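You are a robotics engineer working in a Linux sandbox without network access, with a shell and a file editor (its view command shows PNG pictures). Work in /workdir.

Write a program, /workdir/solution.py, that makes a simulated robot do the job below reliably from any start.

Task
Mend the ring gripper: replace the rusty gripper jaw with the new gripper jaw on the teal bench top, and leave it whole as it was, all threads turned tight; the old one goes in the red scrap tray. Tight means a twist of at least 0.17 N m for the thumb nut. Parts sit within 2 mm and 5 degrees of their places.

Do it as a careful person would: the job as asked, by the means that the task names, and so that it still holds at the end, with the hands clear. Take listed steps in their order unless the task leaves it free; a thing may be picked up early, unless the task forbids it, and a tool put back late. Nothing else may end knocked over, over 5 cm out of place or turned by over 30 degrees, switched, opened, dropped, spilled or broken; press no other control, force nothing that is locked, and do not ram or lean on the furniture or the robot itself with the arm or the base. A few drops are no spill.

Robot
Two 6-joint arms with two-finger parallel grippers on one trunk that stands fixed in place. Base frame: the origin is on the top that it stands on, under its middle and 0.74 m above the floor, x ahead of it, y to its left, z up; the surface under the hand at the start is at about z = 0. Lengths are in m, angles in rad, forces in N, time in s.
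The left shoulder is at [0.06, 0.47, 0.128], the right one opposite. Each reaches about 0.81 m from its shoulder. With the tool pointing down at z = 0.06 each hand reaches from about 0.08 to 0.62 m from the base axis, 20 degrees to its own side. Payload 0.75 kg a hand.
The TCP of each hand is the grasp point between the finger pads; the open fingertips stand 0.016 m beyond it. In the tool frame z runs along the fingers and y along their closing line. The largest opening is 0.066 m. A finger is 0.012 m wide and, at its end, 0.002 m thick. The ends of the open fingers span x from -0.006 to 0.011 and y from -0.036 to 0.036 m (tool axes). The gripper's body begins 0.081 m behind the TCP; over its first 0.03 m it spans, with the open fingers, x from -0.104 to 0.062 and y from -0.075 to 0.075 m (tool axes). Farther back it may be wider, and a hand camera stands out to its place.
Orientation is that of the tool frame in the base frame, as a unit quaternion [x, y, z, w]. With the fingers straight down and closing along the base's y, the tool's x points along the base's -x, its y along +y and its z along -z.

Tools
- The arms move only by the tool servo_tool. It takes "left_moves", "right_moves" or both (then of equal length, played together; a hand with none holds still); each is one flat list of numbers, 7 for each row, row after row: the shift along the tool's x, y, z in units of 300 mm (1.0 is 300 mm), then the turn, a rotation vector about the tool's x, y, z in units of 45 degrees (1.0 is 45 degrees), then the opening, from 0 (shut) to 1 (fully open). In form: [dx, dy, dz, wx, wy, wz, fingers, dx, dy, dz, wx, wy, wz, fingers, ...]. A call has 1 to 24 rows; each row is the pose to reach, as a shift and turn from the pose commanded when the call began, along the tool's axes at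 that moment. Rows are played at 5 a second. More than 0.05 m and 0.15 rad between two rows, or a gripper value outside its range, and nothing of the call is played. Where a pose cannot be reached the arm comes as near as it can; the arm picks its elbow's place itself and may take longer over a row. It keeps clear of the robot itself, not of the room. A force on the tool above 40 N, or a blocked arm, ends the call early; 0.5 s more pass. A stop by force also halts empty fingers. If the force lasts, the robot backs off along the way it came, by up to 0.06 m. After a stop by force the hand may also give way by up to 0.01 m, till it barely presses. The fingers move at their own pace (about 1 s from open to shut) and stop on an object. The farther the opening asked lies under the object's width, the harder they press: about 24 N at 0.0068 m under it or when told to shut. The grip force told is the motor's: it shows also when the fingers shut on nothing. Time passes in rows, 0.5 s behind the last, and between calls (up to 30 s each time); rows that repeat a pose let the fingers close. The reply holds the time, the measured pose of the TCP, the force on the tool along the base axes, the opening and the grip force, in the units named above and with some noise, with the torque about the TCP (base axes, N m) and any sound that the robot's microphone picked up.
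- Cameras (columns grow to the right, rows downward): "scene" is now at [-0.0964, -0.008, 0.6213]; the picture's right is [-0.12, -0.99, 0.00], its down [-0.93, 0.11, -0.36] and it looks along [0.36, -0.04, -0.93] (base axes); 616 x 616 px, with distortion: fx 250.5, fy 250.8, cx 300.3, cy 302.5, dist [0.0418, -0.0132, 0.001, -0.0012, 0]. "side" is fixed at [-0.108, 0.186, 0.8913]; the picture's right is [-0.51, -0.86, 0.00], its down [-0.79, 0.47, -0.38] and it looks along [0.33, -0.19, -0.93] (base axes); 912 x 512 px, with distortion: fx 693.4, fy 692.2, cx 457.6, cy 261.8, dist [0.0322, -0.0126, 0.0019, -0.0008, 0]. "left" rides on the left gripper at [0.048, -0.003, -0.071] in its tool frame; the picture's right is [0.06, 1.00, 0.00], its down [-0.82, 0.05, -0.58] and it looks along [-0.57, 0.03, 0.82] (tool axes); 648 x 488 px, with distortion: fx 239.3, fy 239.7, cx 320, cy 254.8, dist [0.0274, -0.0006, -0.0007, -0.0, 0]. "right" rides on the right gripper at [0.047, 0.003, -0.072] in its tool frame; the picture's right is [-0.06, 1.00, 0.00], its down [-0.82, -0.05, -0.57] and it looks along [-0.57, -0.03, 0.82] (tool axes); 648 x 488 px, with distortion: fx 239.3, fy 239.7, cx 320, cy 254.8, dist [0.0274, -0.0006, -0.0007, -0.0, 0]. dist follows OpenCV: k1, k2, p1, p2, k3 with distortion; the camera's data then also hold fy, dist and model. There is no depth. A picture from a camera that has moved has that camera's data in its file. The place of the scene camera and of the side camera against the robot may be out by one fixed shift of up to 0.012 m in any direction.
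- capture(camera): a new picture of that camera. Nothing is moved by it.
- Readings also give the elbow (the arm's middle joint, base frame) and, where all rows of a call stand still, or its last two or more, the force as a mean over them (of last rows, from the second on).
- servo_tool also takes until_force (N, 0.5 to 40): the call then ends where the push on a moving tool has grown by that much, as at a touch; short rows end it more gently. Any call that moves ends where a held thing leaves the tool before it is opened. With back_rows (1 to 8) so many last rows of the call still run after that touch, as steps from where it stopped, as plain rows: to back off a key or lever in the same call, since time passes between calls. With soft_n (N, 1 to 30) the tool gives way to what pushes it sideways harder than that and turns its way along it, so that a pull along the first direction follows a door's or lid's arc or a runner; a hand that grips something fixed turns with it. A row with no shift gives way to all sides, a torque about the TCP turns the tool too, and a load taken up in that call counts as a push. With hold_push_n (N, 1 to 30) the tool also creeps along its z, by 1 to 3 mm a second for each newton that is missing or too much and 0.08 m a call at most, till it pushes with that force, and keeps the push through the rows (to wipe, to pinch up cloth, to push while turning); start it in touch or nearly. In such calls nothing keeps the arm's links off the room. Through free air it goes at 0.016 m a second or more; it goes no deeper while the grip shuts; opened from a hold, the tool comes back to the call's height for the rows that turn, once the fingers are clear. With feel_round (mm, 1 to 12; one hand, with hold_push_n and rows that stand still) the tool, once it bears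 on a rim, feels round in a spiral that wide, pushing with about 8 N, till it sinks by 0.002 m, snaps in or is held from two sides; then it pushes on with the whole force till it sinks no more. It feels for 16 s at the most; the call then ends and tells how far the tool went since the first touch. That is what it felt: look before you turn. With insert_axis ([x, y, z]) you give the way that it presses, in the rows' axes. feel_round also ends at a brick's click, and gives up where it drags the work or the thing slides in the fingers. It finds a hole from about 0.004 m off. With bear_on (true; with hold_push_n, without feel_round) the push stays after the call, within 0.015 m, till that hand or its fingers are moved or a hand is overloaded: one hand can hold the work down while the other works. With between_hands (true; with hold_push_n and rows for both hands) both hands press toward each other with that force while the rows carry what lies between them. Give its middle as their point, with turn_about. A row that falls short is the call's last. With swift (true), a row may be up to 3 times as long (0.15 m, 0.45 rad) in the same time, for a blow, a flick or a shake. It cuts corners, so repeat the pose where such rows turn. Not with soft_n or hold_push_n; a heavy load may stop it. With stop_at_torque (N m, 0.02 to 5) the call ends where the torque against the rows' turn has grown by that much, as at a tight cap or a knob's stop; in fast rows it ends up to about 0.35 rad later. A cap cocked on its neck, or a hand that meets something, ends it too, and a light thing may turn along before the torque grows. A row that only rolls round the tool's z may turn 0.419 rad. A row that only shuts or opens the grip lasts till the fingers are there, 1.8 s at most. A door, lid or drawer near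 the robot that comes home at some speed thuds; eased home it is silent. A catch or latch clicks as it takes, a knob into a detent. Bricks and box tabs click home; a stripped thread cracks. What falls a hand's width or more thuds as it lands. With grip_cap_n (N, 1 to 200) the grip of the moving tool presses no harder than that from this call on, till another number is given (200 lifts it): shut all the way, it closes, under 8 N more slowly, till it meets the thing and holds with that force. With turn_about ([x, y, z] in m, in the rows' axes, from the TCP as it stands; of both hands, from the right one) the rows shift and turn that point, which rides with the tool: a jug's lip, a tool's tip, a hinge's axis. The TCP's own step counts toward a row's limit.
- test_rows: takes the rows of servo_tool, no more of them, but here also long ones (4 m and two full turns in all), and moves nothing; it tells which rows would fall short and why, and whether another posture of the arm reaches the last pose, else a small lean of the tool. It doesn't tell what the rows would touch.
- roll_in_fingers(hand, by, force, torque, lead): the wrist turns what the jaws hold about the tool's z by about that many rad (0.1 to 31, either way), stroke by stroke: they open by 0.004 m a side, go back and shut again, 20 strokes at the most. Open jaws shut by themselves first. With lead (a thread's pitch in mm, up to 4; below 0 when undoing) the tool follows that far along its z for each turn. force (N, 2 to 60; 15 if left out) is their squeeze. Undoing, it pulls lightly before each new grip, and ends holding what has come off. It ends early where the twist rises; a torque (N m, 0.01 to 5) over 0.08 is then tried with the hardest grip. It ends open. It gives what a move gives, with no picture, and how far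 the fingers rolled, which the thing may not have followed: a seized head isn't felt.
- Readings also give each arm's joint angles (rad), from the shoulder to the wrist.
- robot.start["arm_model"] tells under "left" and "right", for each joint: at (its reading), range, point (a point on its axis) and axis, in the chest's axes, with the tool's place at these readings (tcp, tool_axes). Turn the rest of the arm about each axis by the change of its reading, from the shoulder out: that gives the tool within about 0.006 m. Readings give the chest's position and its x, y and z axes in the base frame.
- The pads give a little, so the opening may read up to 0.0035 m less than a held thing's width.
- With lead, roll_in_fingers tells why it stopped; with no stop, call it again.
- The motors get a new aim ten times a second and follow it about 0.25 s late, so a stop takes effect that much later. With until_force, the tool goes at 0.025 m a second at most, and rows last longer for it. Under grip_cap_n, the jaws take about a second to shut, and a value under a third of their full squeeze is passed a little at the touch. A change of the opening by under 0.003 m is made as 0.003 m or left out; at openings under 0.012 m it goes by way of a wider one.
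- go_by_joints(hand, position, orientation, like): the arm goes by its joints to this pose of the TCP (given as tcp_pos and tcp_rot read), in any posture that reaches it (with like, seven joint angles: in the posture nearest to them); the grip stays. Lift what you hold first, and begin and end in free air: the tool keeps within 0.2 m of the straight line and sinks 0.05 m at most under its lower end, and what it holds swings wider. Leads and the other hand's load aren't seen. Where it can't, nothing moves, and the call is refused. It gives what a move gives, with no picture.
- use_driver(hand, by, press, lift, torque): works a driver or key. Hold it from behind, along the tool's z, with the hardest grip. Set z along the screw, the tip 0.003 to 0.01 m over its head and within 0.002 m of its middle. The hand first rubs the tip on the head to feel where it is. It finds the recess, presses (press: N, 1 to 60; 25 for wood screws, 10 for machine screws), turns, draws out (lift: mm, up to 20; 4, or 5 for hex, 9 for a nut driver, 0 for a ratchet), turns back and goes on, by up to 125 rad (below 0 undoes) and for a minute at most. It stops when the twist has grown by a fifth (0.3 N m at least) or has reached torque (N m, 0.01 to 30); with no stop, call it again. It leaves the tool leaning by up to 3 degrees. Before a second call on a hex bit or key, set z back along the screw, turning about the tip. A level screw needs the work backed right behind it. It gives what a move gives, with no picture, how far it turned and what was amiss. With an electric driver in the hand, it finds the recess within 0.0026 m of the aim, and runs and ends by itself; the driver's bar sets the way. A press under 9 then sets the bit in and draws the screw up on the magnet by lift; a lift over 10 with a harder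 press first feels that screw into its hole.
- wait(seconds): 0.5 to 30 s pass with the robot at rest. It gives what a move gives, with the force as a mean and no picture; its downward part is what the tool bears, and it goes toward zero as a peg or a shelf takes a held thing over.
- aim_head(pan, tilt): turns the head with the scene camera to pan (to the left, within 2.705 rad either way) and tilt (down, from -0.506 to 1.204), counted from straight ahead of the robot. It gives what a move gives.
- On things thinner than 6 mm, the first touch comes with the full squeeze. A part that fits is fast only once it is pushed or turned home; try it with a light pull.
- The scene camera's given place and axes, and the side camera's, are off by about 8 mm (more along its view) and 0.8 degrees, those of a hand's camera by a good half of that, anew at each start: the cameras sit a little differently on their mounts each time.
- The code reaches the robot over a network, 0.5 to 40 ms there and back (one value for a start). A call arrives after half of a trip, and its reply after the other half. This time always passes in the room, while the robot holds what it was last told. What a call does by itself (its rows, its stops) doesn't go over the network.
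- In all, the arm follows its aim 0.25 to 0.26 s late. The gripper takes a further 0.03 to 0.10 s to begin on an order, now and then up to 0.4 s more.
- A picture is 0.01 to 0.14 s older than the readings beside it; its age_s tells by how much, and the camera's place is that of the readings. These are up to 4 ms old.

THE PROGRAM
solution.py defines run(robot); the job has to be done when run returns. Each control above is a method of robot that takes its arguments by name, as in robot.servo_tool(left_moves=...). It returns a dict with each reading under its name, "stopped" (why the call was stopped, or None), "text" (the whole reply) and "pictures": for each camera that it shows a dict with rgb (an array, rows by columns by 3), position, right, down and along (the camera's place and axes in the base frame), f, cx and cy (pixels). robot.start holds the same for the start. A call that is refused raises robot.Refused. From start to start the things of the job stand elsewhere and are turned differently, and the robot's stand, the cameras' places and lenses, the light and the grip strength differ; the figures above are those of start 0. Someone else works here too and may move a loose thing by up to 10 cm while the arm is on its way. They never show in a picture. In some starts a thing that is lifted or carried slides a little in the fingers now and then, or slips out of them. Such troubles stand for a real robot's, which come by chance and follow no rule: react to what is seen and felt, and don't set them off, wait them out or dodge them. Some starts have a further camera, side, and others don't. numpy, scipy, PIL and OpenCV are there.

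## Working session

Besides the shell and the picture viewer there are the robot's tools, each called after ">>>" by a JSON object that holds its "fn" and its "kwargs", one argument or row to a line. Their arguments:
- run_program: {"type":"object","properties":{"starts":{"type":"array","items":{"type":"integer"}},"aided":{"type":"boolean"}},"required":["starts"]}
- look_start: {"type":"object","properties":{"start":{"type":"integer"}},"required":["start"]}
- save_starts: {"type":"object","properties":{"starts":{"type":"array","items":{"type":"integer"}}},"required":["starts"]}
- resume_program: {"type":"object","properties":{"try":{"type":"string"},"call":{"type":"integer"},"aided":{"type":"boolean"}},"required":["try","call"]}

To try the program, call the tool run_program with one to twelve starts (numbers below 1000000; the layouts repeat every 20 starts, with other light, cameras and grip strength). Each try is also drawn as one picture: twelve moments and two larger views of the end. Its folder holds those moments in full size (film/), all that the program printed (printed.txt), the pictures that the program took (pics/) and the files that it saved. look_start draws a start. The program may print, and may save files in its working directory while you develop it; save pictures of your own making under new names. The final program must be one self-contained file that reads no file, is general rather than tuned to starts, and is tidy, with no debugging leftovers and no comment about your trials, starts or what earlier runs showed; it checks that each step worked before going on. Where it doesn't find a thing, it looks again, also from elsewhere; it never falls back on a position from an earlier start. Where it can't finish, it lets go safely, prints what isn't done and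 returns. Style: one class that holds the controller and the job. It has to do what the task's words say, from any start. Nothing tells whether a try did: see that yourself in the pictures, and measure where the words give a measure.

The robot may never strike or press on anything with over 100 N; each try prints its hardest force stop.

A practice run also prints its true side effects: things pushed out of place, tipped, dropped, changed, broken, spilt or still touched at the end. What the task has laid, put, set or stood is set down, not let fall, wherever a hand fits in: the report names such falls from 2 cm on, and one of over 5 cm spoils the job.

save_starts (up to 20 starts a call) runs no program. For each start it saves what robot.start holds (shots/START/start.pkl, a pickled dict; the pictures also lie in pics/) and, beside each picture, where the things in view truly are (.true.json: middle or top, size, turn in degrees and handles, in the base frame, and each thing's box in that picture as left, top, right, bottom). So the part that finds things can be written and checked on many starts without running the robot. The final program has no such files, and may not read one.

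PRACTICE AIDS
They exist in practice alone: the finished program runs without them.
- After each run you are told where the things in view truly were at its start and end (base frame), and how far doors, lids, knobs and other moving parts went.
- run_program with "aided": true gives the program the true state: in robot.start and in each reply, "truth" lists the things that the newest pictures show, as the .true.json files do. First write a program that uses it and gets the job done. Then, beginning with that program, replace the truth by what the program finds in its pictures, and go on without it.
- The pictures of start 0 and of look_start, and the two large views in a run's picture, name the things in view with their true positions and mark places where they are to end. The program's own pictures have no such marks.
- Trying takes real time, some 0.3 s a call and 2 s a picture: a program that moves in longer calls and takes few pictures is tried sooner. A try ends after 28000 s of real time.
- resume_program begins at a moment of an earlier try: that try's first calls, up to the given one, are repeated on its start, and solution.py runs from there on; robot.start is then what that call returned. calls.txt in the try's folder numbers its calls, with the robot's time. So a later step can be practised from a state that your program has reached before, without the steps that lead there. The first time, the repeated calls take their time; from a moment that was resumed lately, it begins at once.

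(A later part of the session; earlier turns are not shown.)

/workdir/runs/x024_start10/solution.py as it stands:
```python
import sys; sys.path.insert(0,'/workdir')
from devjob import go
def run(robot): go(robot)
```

>>> {"fn": "run_program", "kwargs": {
  "starts": [219,220,221,222,223,224,225,226,227,228,229,230]
}}

```text
start 219: the program ran to its end; ended at 1523 s after 1243 calls; force stops 0; side effects: none; picture: runs/050_start219/film.png
truly, at the start (base frame, m): gripper jaw middle [0.214, 0.264, 0.024], turned -52.0 degrees; gripper jaw middle [0.222, 0.093, 0.066], turned 30.0 degrees; gripper jaw middle [0.178, 0.093, 0.066], turned 150.0 degrees; jaw cover middle [0.2, 0.08, 0.072], turned -90.0 degrees; guard ring middle [0.2, 0.08, 0.075], turned -90.0 degrees; thumb nut middle [0.239, 0.058, 0.086], turned -90.0 degrees; thumb nut middle [0.2, 0.125, 0.086], turned -90.0 degrees; thumb nut middle [0.161, 0.058, 0.086], turned -90.0 degrees; rusty gripper jaw middle [0.2, 0.055, 0.066], turned -90.0 degrees; red scrap tray top [0.09, -0.238, 0.004], turned -110.0 degrees; leaflet middle [0.447, 0.096, 0.133], turned -80.0 degrees; scrap tray middle [0.09, -0.238, 0.015], turned -110.0 degrees
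truly, at the end (base frame, m): gripper jaw middle [0.2, 0.055, 0.066], turned -90.0 degrees; gripper jaw middle [0.222, 0.093, 0.066], turned 30.0 degrees; gripper jaw middle [0.178, 0.093, 0.066], turned 150.0 degrees; jaw cover middle [0.2, 0.08, 0.072], turned -90.0 degrees; guard ring middle [0.2, 0.08, 0.075], turned -90.0 degrees; thumb nut middle [0.239, 0.058, 0.086], turned 29.0 degrees; thumb nut middle [0.2, 0.125, 0.086], turned 24.0 degrees; thumb nut middle [0.161, 0.058, 0.086], turned 51.0 degrees; rusty gripper jaw middle [0.089, -0.24, 0.028], turned 1.0 degrees; red scrap tray top [0.09, -0.238, 0.004], turned -110.0 degrees; scrap tray middle [0.09, -0.238, 0.015], turned -110.0 degrees
The thumb nut 2 is as tight as the fingers can turn it: about 0.24 N m.
The thumb nut 3 is as tight as the fingers can turn it: about 0.20 N m.
The ring gripper is mended.

start 220: the program ran to its end; ended at 1122 s after 837 calls; force stops 0; side effects: none; picture: runs/050_start220/film.png
truly, at the start (base frame, m): gripper jaw middle [0.208, 0.207, 0.024], turned 138.0 degrees; gripper jaw middle [0.172, 0.043, 0.066], turned 30.0 degrees; gripper jaw middle [0.128, 0.043, 0.066], turned 150.0 degrees; jaw cover middle [0.15, 0.03, 0.072], turned -90.0 degrees; guard ring middle [0.15, 0.03, 0.075], turned -90.0 degrees; thumb nut middle [0.189, 0.008, 0.086], turned -90.0 degrees; thumb nut middle [0.15, 0.075, 0.086], turned -90.0 degrees; thumb nut middle [0.111, 0.008, 0.086], turned -90.0 degrees; rusty gripper jaw middle [0.15, 0.005, 0.066], turned -90.0 degrees; red scrap tray top [0.144, -0.161, 0.004], turned -109.0 degrees; leaflet middle [0.386, -0.016, 0.133], turned -84.0 degrees; scrap tray middle [0.144, -0.161, 0.015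], turned -109.0 degrees
truly, at the end (base frame, m): gripper jaw middle [0.15, 0.005, 0.066], turned -90.0 degrees; gripper jaw middle [0.172, 0.043, 0.066], turned 30.0 degrees; gripper jaw middle [0.128, 0.043, 0.066], turned 150.0 degrees; jaw cover middle [0.15, 0.03, 0.072], turned -90.0 degrees; guard ring middle [0.15, 0.03, 0.075], turned -90.0 degrees; thumb nut middle [0.189, 0.008, 0.086], turned 21.0 degrees; thumb nut middle [0.15, 0.075, 0.086], turned 49.0 degrees; thumb nut middle [0.111, 0.008, 0.086], turned 18.0 degrees; rusty gripper jaw middle [0.144, -0.161, 0.028], turned 0.0 degrees; red scrap tray top [0.144, -0.161, 0.004], turned -109.0 degrees; scrap tray middle [0.144, -0.161, 0.015], turned -109.0 degrees
The ring gripper is mended.

start 221: the program ran to its end; ended at 1200 s after 902 calls; force stops 0; side effects: none; picture: runs/050_start221/film.png
truly, at the start (base frame, m): gripper jaw middle [0.175, 0.157, 0.024], turned -172.0 degrees; gripper jaw middle [0.172, 0.043, 0.066], turned 30.0 degrees; gripper jaw middle [0.128, 0.043, 0.066], turned 150.0 degrees; jaw cover middle [0.15, 0.03, 0.072], turned -90.0 degrees; guard ring middle [0.15, 0.03, 0.075], turned -90.0 degrees; thumb nut middle [0.189, 0.008, 0.086], turned -90.0 degrees; thumb nut middle [0.15, 0.075, 0.086], turned -90.0 degrees; thumb nut middle [0.111, 0.008, 0.086], turned -90.0 degrees; rusty gripper jaw middle [0.15, 0.005, 0.066], turned -90.0 degrees; red scrap tray top [0.11, -0.286, 0.004], turned -100.0 degrees; leaflet middle [0.361, -0.068, 0.133], turned -99.0 degrees; scrap tray middle [0.11, -0.286, 0.015], turned -100.0 degrees
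truly, at the end (base frame, m): gripper jaw middle [0.15, 0.005, 0.066], turned -90.0 degrees; gripper jaw middle [0.172, 0.043, 0.066], turned 30.0 degrees; gripper jaw middle [0.128, 0.043, 0.066], turned 150.0 degrees; jaw cover middle [0.15, 0.03, 0.072], turned -90.0 degrees; guard ring middle [0.15, 0.029, 0.075], turned -90.0 degrees; thumb nut middle [0.189, 0.008, 0.086], turned 128.0 degrees; thumb nut middle [0.15, 0.075, 0.086], turned 28.0 degrees; thumb nut middle [0.111, 0.008, 0.086], turned -37.0 degrees; rusty gripper jaw middle [0.111, -0.288, 0.028], turned -1.0 degrees; red scrap tray top [0.11, -0.286, 0.004], turned -100.0 degrees; scrap tray middle [0.11, -0.286, 0.015], turned -100.0 degrees
Trying to screw on the thumb nut 3: the thumb nut 3 slipped out of the fingers
Trying to screw on the thumb nut 3: the thumb nut 3 slipped out of the fingers
The ring gripper is mended.

start 222: the program ran to its end; ended at 1014 s after 769 calls; force stops 0; side effects: none; picture: runs/050_start222/film.png
truly, at the start (base frame, m): gripper jaw middle [0.338, -0.141, 0.024], turned 54.0 degrees; gripper jaw middle [0.272, -0.057, 0.066], turned 30.0 degrees; gripper jaw middle [0.228, -0.057, 0.066], turned 150.0 degrees; jaw cover middle [0.25, -0.07, 0.072], turned -90.0 degrees; guard ring middle [0.25, -0.07, 0.075], turned -90.0 degrees; thumb nut middle [0.289, -0.092, 0.086], turned -90.0 degrees; thumb nut middle [0.25, -0.025, 0.086], turned -90.0 degrees; thumb nut middle [0.211, -0.092, 0.086], turned -90.0 degrees; rusty gripper jaw middle [0.25, -0.095, 0.066], turned -90.0 degrees; red scrap tray top [0.215, -0.284, 0.004], turned -72.0 degrees; scrap tray middle [0.215, -0.284, 0.015], turned -72.0 degrees; leaflet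 middle [0.5, -0.042, 0.133], turned -92.0 degrees
truly, at the end (base frame, m): gripper jaw middle [0.25, -0.095, 0.066], turned -91.0 degrees; gripper jaw middle [0.272, -0.057, 0.066], turned 30.0 degrees; gripper jaw middle [0.228, -0.057, 0.066], turned 150.0 degrees; jaw cover middle [0.25, -0.07, 0.072], turned -90.0 degrees; guard ring middle [0.25, -0.07, 0.075], turned -90.0 degrees; thumb nut middle [0.289, -0.092, 0.086], turned -7.0 degrees; thumb nut middle [0.25, -0.025, 0.086], turned 69.0 degrees; thumb nut middle [0.211, -0.092, 0.086], turned 55.0 degrees; rusty gripper jaw middle [0.214, -0.284, 0.028], turned 0.0 degrees; red scrap tray top [0.215, -0.284, 0.004], turned -72.0 degrees; scrap tray middle [0.215, -0.284, 0.015], turned -72.0 degrees
The ring gripper is mended.

start 223: the program ran to its end; ended at 1168 s after 876 calls; force stops 0; side effects: none; picture: runs/050_start223/film.png
truly, at the start (base frame, m): gripper jaw middle [0.066, 0.105, 0.024], turned 116.0 degrees; gripper jaw middle [0.172, -0.057, 0.066], turned 30.0 degrees; gripper jaw middle [0.128, -0.057, 0.066], turned 150.0 degrees; jaw cover middle [0.15, -0.07, 0.072], turned -90.0 degrees; guard ring middle [0.15, -0.07, 0.075], turned -90.0 degrees; thumb nut middle [0.189, -0.092, 0.086], turned -90.0 degrees; thumb nut middle [0.15, -0.025, 0.086], turned -90.0 degrees; thumb nut middle [0.111, -0.092, 0.086], turned -90.0 degrees; rusty gripper jaw middle [0.15, -0.095, 0.066], turned -90.0 degrees; red scrap tray top [0.11, -0.277, 0.004], turned -121.0 degrees; leaflet middle [0.376, -0.132, 0.133], turned -80.0 degrees; scrap tray middle [0.11, -0.277, 0.015], turned -121.0 degrees
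truly, at the end (base frame, m): gripper jaw middle [0.15, -0.095, 0.066], turned -90.0 degrees; gripper jaw middle [0.172, -0.057, 0.066], turned 30.0 degrees; gripper jaw middle [0.128, -0.057, 0.066], turned 150.0 degrees; jaw cover middle [0.15, -0.07, 0.072], turned -90.0 degrees; guard ring middle [0.15, -0.071, 0.075], turned -90.0 degrees; thumb nut middle [0.189, -0.092, 0.086], turned 31.0 degrees; thumb nut middle [0.15, -0.025, 0.086], turned 31.0 degrees; thumb nut middle [0.111, -0.092, 0.086], turned 65.0 degrees; rusty gripper jaw middle [0.112, -0.277, 0.028], turned 0.0 degrees; red scrap tray top [0.11, -0.277, 0.004], turned -121.0 degrees; scrap tray middle [0.11, -0.277, 0.015], turned -121.0 degrees; leaflet middle [0.376, -0.132, 0.133], turned -80.0 degrees
The ring gripper is mended.

start 224: the program ran to its end; ended at 997 s after 749 calls; force stops 0; side effects: none; picture: runs/050_start224/film.png
truly, at the start (base frame, m): gripper jaw middle [0.309, -0.059, 0.024], turned 72.0 degrees; gripper jaw middle [0.222, 0.043, 0.066], turned 30.0 degrees; gripper jaw middle [0.178, 0.043, 0.066], turned 150.0 degrees; jaw cover middle [0.2, 0.03, 0.072], turned -90.0 degrees; guard ring middle [0.2, 0.03, 0.075], turned -90.0 degrees; thumb nut middle [0.239, 0.008, 0.086], turned -90.0 degrees; thumb nut middle [0.2, 0.075, 0.086], turned -90.0 degrees; thumb nut middle [0.161, 0.008, 0.086], turned -90.0 degrees; rusty gripper jaw middle [0.2, 0.005, 0.066], turned -90.0 degrees; red scrap tray top [0.208, -0.168, 0.004], turned -104.0 degrees; leaflet middle [0.455, 0.053, 0.133], turned -96.0 degrees; scrap tray middle [0.208, -0.168, 0.015], turned -104.0 degrees
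truly, at the end (base frame, m): gripper jaw middle [0.2, 0.004, 0.066], turned -90.0 degrees; gripper jaw middle [0.222, 0.043, 0.066], turned 30.0 degrees; gripper jaw middle [0.178, 0.043, 0.066], turned 150.0 degrees; jaw cover middle [0.2, 0.029, 0.072], turned -90.0 degrees; guard ring middle [0.2, 0.029, 0.075], turned -90.0 degrees; thumb nut middle [0.239, 0.008, 0.086], turned -19.0 degrees; thumb nut middle [0.2, 0.075, 0.086], turned 39.0 degrees; thumb nut middle [0.161, 0.008, 0.086], turned 60.0 degrees; rusty gripper jaw middle [0.21, -0.168, 0.028], turned 0.0 degrees; red scrap tray top [0.208, -0.168, 0.004], turned -104.0 degrees; scrap tray middle [0.208, -0.168, 0.015], turned -104.0 degrees
The ring gripper is mended.

start 225: the program ran to its end; ended at 1142 s after 897 calls; force stops 0; side effects: none; picture: runs/050_start225/film.png
truly, at the start (base frame, m): gripper jaw middle [0.128, 0.16, 0.024], turned -156.0 degrees; gripper jaw middle [0.272, 0.143, 0.066], turned 30.0 degrees; gripper jaw middle [0.228, 0.143, 0.066], turned 150.0 degrees; jaw cover middle [0.25, 0.13, 0.072], turned -90.0 degrees; guard ring middle [0.25, 0.13, 0.075], turned -90.0 degrees; thumb nut middle [0.289, 0.108, 0.086], turned -90.0 degrees; thumb nut middle [0.25, 0.175, 0.086], turned -90.0 degrees; thumb nut middle [0.211, 0.108, 0.086], turned -90.0 degrees; rusty gripper jaw middle [0.25, 0.105, 0.066], turned -90.0 degrees; red scrap tray top [0.222, -0.137, 0.004], turned -77.0 degrees; scrap tray middle [0.222, -0.137, 0.015], turned -77.0 degrees; leaflet middle [0.493, 0.163, 0.133], turned -101.0 degrees
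truly, at the end (base frame, m): gripper jaw middle [0.25, 0.104, 0.066], turned -90.0 degrees; gripper jaw middle [0.272, 0.143, 0.066], turned 30.0 degrees; gripper jaw middle [0.228, 0.143, 0.066], turned 150.0 degrees; jaw cover middle [0.25, 0.13, 0.072], turned -90.0 degrees; guard ring middle [0.25, 0.129, 0.075], turned -90.0 degrees; thumb nut middle [0.289, 0.108, 0.086], turned 53.0 degrees; thumb nut middle [0.25, 0.175, 0.086], turned 48.0 degrees; thumb nut middle [0.211, 0.108, 0.086], turned 62.0 degrees; rusty gripper jaw middle [0.223, -0.138, 0.028], turned 0.0 degrees; red scrap tray top [0.222, -0.137, 0.004], turned -77.0 degrees; scrap tray middle [0.222, -0.137, 0.015], turned -77.0 degrees; leaflet middle [0.493, 0.163, 0.133], turned -101.0 degrees
The ring gripper is mended.

start 226: the program ran to its end; ended at 1567 s after 1218 calls; force stops 0; side effects: none; picture: runs/050_start226/film.png
truly, at the start (base frame, m): gripper jaw middle [0.222, 0.246, 0.024], turned -99.0 degrees; gripper jaw middle [0.272, 0.043, 0.066], turned 30.0 degrees; gripper jaw middle [0.228, 0.043, 0.066], turned 150.0 degrees; jaw cover middle [0.25, 0.03, 0.072], turned -90.0 degrees; guard ring middle [0.25, 0.03, 0.075], turned -90.0 degrees; thumb nut middle [0.289, 0.008, 0.086], turned -90.0 degrees; thumb nut middle [0.25, 0.075, 0.086], turned -90.0 degrees; thumb nut middle [0.211, 0.008, 0.086], turned -90.0 degrees; rusty gripper jaw middle [0.25, 0.005, 0.066], turned -90.0 degrees; red scrap tray top [0.135, -0.261, 0.004], turned -75.0 degrees; leaflet middle [0.43, 0.015, 0.133], turned -91.0 degrees; scrap tray middle [0.135, -0.261, 0.015], turned -75.0 degrees
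truly, at the end (base frame, m): gripper jaw middle [0.25, 0.004, 0.066], turned -90.0 degrees; gripper jaw middle [0.272, 0.043, 0.066], turned 30.0 degrees; gripper jaw middle [0.228, 0.043, 0.066], turned 150.0 degrees; jaw cover middle [0.25, 0.03, 0.072], turned -90.0 degrees; guard ring middle [0.25, 0.03, 0.075], turned -90.0 degrees; thumb nut middle [0.289, 0.008, 0.086], turned 98.0 degrees; thumb nut middle [0.25, 0.075, 0.086], turned 34.0 degrees; thumb nut middle [0.211, 0.008, 0.086], turned 74.0 degrees; rusty gripper jaw middle [0.135, -0.264, 0.028], turned 0.0 degrees; red scrap tray top [0.135, -0.261, 0.004], turned -75.0 degrees; scrap tray middle [0.135, -0.261, 0.015], turned -75.0 degrees
Trying to fit the guard ring: the guard ring is not where it was
The thumb nut 1 is as tight as the fingers can turn it: about 0.24 N m.
The ring gripper is mended.

start 227: the program ran to its end; ended at 2422 s after 2067 calls; force stops 0; side effects: none; picture: runs/050_start227/film.png
truly, at the start (base frame, m): gripper jaw middle [0.324, 0.161, 0.024], turned -156.0 degrees; gripper jaw middle [0.272, 0.043, 0.066], turned 30.0 degrees; gripper jaw middle [0.228, 0.043, 0.066], turned 150.0 degrees; jaw cover middle [0.25, 0.03, 0.072], turned -90.0 degrees; guard ring middle [0.25, 0.03, 0.075], turned -90.0 degrees; thumb nut middle [0.289, 0.008, 0.086], turned -90.0 degrees; thumb nut middle [0.25, 0.075, 0.086], turned -90.0 degrees; thumb nut middle [0.211, 0.008, 0.086], turned -90.0 degrees; rusty gripper jaw middle [0.25, 0.005, 0.066], turned -90.0 degrees; red scrap tray top [0.147, -0.201, 0.004], turned -96.0 degrees; leaflet middle [0.503, 0.026, 0.133], turned -90.0 degrees; scrap tray middle [0.147, -0.201, 0.015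], turned -96.0 degrees
truly, at the end (base frame, m): gripper jaw middle [0.25, 0.004, 0.066], turned -91.0 degrees; gripper jaw middle [0.272, 0.043, 0.066], turned 30.0 degrees; gripper jaw middle [0.228, 0.043, 0.066], turned 149.0 degrees; jaw cover middle [0.25, 0.03, 0.072], turned -90.0 degrees; guard ring middle [0.25, 0.029, 0.075], turned -90.0 degrees; thumb nut middle [0.289, 0.008, 0.086], turned -159.0 degrees; thumb nut middle [0.25, 0.075, 0.086], turned 28.0 degrees; thumb nut middle [0.211, 0.008, 0.086], turned -5.0 degrees; rusty gripper jaw middle [0.147, -0.203, 0.028], turned 0.0 degrees; red scrap tray top [0.147, -0.201, 0.004], turned -96.0 degrees; scrap tray middle [0.147, -0.201, 0.015], turned -96.0 degrees
Trying to take off the thumb nut 3: the thumb nut 3 slipped out of the fingers
The thumb nut 1 is as tight as the fingers can turn it: about 0.18 N m.
The thumb nut 2 is as tight as the fingers can turn it: about 0.18 N m.
The thumb nut 3 is as tight as the fingers can turn it: about 0.21 N m.
The ring gripper is mended.

start 228: the program ran to its end; ended at 1233 s after 1000 calls; force stops 0; side effects: none; picture: runs/050_start228/film.png
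truly, at the start (base frame, m): gripper jaw middle [0.245, 0.206, 0.024], turned -5.0 degrees; gripper jaw middle [0.122, 0.093, 0.066], turned 30.0 degrees; gripper jaw middle [0.078, 0.093, 0.066], turned 150.0 degrees; jaw cover middle [0.1, 0.08, 0.072], turned -90.0 degrees; guard ring middle [0.1, 0.08, 0.075], turned -90.0 degrees; thumb nut middle [0.139, 0.058, 0.086], turned -90.0 degrees; thumb nut middle [0.1, 0.125, 0.086], turned -90.0 degrees; thumb nut middle [0.061, 0.058, 0.086], turned -90.0 degrees; rusty gripper jaw middle [0.1, 0.055, 0.066], turned -90.0 degrees; red scrap tray top [0.063, -0.134, 0.004], turned -97.0 degrees
truly, at the end (base frame, m): gripper jaw middle [0.1, 0.055, 0.066], turned -89.0 degrees; gripper jaw middle [0.122, 0.093, 0.066], turned 30.0 degrees; gripper jaw middle [0.078, 0.093, 0.066], turned 150.0 degrees; jaw cover middle [0.1, 0.08, 0.072], turned -90.0 degrees; guard ring middle [0.1, 0.079, 0.075], turned -90.0 degrees; thumb nut middle [0.139, 0.058, 0.086], turned 74.0 degrees; thumb nut middle [0.1, 0.125, 0.086], turned -45.0 degrees; thumb nut middle [0.061, 0.058, 0.086], turned 11.0 degrees; rusty gripper jaw middle [0.064, -0.135, 0.028], turned 0.0 degrees; red scrap tray top [0.063, -0.134, 0.004], turned -97.0 degrees
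Trying to take off the thumb nut 3: the thumb nut 3 slipped out of the fingers
The ring gripper is mended.

start 229: the program ran to its end; ended at 1086 s after 801 calls; force stops 0; side effects: none; picture: runs/050_start229/film.png
truly, at the start (base frame, m): gripper jaw middle [0.12, 0.196, 0.024], turned -77.0 degrees; gripper jaw middle [0.372, 0.143, 0.066], turned 30.0 degrees; gripper jaw middle [0.328, 0.143, 0.066], turned 150.0 degrees; jaw cover middle [0.35, 0.13, 0.072], turned -90.0 degrees; guard ring middle [0.35, 0.13, 0.075], turned -90.0 degrees; thumb nut middle [0.389, 0.108, 0.086], turned -90.0 degrees; thumb nut middle [0.35, 0.175, 0.086], turned -90.0 degrees; thumb nut middle [0.311, 0.108, 0.086], turned -90.0 degrees; rusty gripper jaw middle [0.35, 0.105, 0.066], turned -90.0 degrees; red scrap tray top [0.334, -0.127, 0.004], turned -94.0 degrees; scrap tray middle [0.334, -0.127, 0.015], turned -94.0 degrees; leaflet middle [0.559, 0.195, 0.133], turned -86.0 degrees
truly, at the end (base frame, m): gripper jaw middle [0.35, 0.105, 0.066], turned -90.0 degrees; gripper jaw middle [0.372, 0.143, 0.066], turned 30.0 degrees; gripper jaw middle [0.328, 0.143, 0.066], turned 150.0 degrees; jaw cover middle [0.35, 0.13, 0.072], turned -90.0 degrees; guard ring middle [0.35, 0.129, 0.075], turned -90.0 degrees; thumb nut middle [0.389, 0.108, 0.086], turned -80.0 degrees; thumb nut middle [0.35, 0.175, 0.086], turned 57.0 degrees; thumb nut middle [0.311, 0.108, 0.086], turned 46.0 degrees; rusty gripper jaw middle [0.334, -0.124, 0.028], turned 0.0 degrees; red scrap tray top [0.334, -0.127, 0.004], turned -94.0 degrees; scrap tray middle [0.334, -0.127, 0.015], turned -94.0 degrees
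The ring gripper is mended.

start 230: the program ran to its end; ended at 1031 s after 789 calls; force stops 0; side effects: none; picture: runs/050_start230/film.png
truly, at the start (base frame, m): gripper jaw middle [0.293, -0.01, 0.024], turned -94.0 degrees; gripper jaw middle [0.222, 0.043, 0.066], turned 30.0 degrees; gripper jaw middle [0.178, 0.043, 0.066], turned 150.0 degrees; jaw cover middle [0.2, 0.03, 0.072], turned -90.0 degrees; guard ring middle [0.2, 0.03, 0.075], turned -90.0 degrees; thumb nut middle [0.239, 0.008, 0.086], turned -90.0 degrees; thumb nut middle [0.2, 0.075, 0.086], turned -90.0 degrees; thumb nut middle [0.161, 0.008, 0.086], turned -90.0 degrees; rusty gripper jaw middle [0.2, 0.005, 0.066], turned -90.0 degrees; red scrap tray top [0.183, -0.199, 0.004], turned -64.0 degrees; leaflet middle [0.437, 0.066, 0.133], turned -90.0 degrees; scrap tray middle [0.183, -0.199, 0.015], turned -64.0 degrees
truly, at the end (base frame, m): gripper jaw middle [0.2, 0.005, 0.066], turned -90.0 degrees; gripper jaw middle [0.222, 0.043, 0.066], turned 30.0 degrees; gripper jaw middle [0.178, 0.043, 0.066], turned 150.0 degrees; jaw cover middle [0.2, 0.03, 0.072], turned -90.0 degrees; guard ring middle [0.2, 0.03, 0.075], turned -90.0 degrees; thumb nut middle [0.239, 0.008, 0.086], turned -26.0 degrees; thumb nut middle [0.2, 0.075, 0.086], turned 38.0 degrees; thumb nut middle [0.161, 0.008, 0.086], turned 26.0 degrees; rusty gripper jaw middle [0.182, -0.201, 0.028], turned 0.0 degrees; red scrap tray top [0.183, -0.199, 0.004], turned -64.0 degrees; scrap tray middle [0.183, -0.199, 0.015], turned -64.0 degrees
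The ring gripper is mended.
```

```bash
cd /workdir && md5sum solution.py runs/050_start219/solution.py final_050.py && python - <<'E'
import glob, cv2, numpy as np
tiles=[]
for d in sorted(glob.glob('runs/050_*')):
    f=sorted(glob.glob(d+'/pics/*_left.png')+glob.glob(d+'/pics/*_right.png'), key=lambda p:int(p.split('/')[-1].split('_')[0]))[-1]
    im=cv2.resize(cv2.imread(f),(486,366))
    cv2.putText(im,d[-3:],(8,28),0,.9,(0,255,255),2)
    tiles.append(im)
cv2.imwrite('v/end050.png',np.vstack([np.hstack(tiles[i:i+4]) for i in (0,4,8)]))
E
grep -c "^class " solution.py; grep -n -i "start [0-9]\|trial\|debug\|earlier run\|TODO" solution.py
```

```text
a083b6d8438827bd29f9c5f768d7b9e6  solution.py
a083b6d8438827bd29f9c5f768d7b9e6  runs/050_start219/solution.py
a083b6d8438827bd29f9c5f768d7b9e6  final_050.py
1
```

View /workdir/runs/050_start221/film.png

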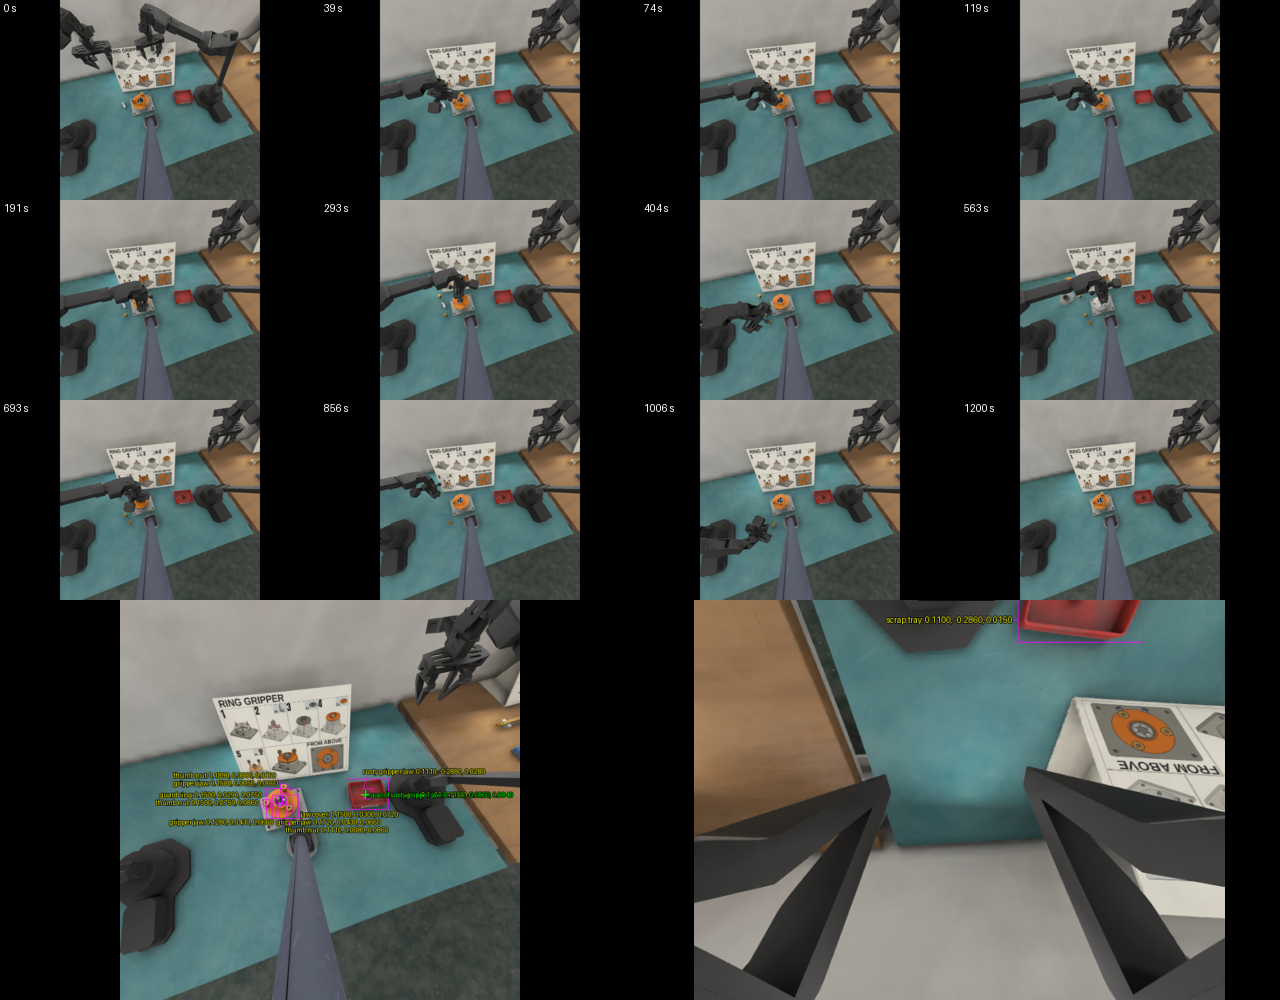

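View /workdir/v/end050.png

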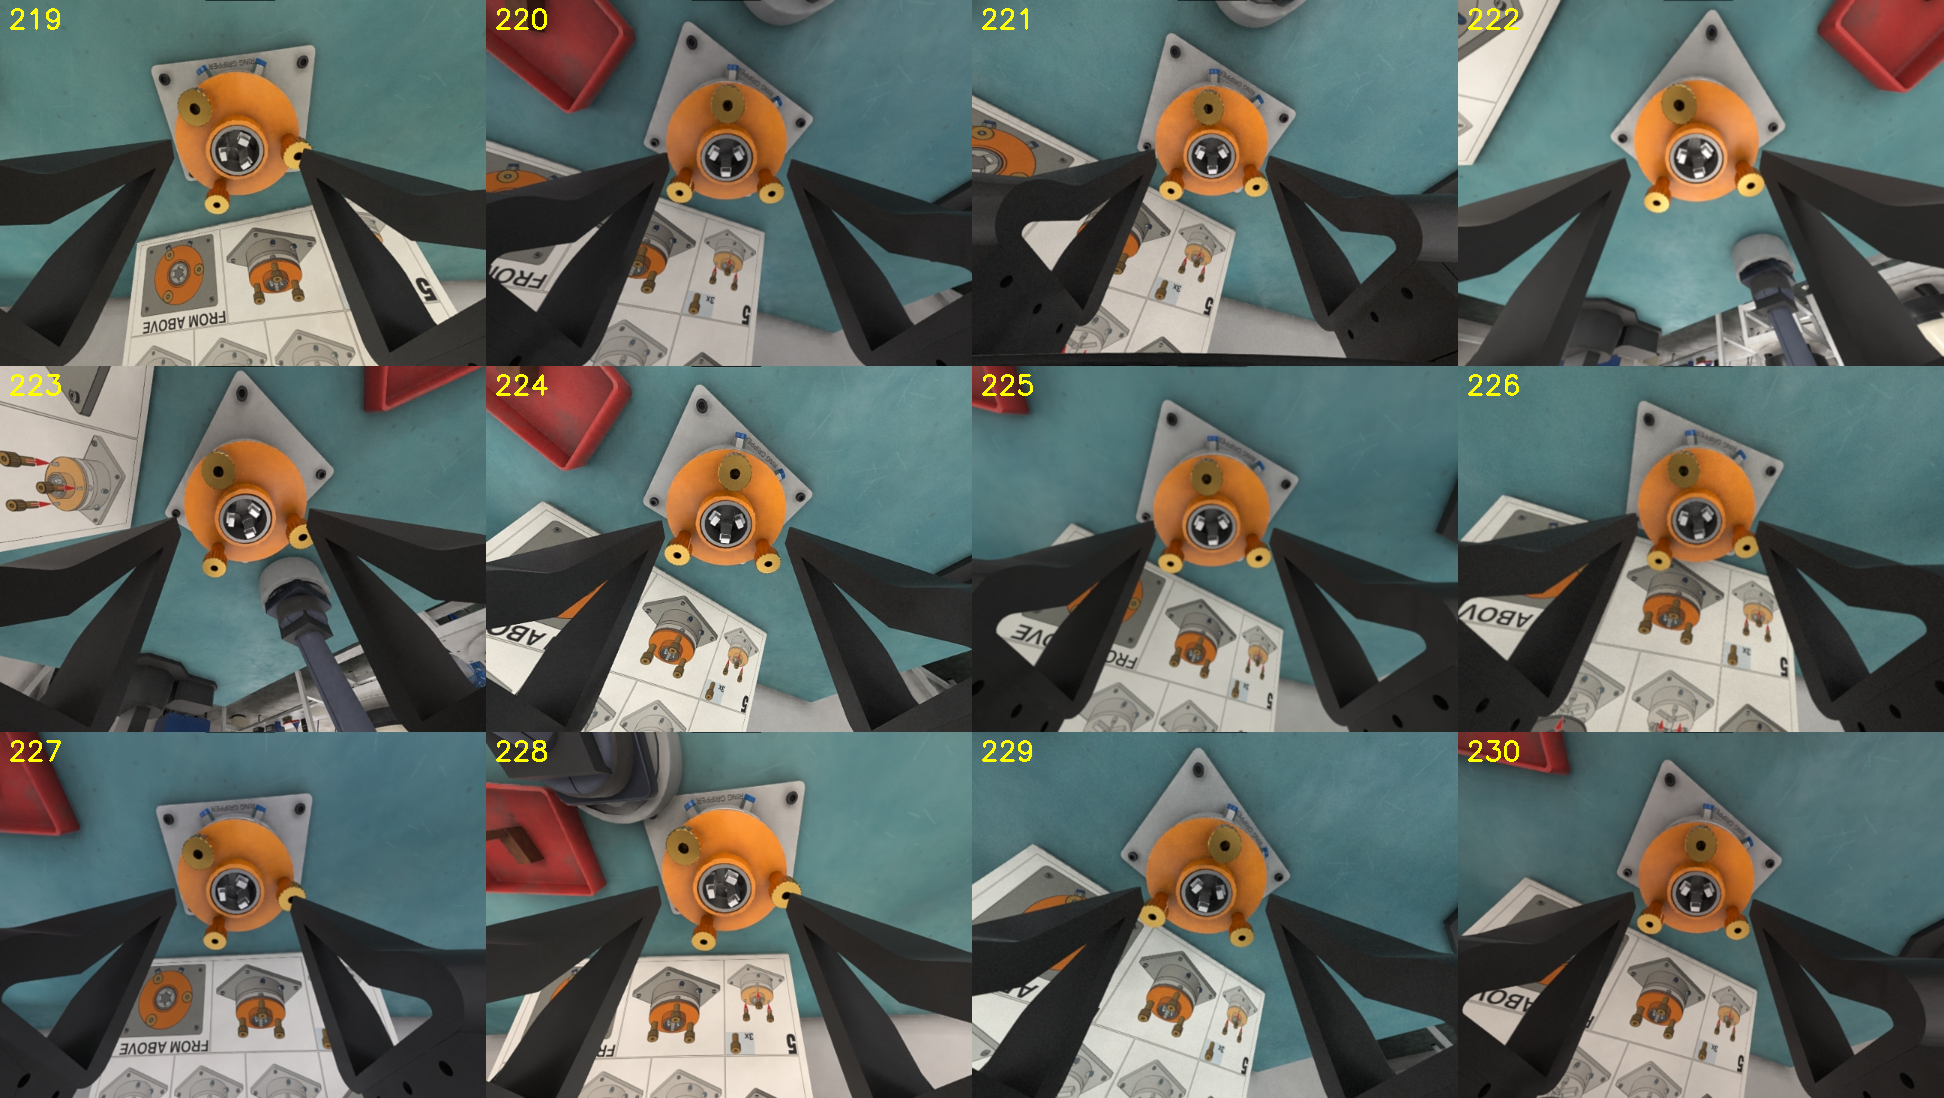

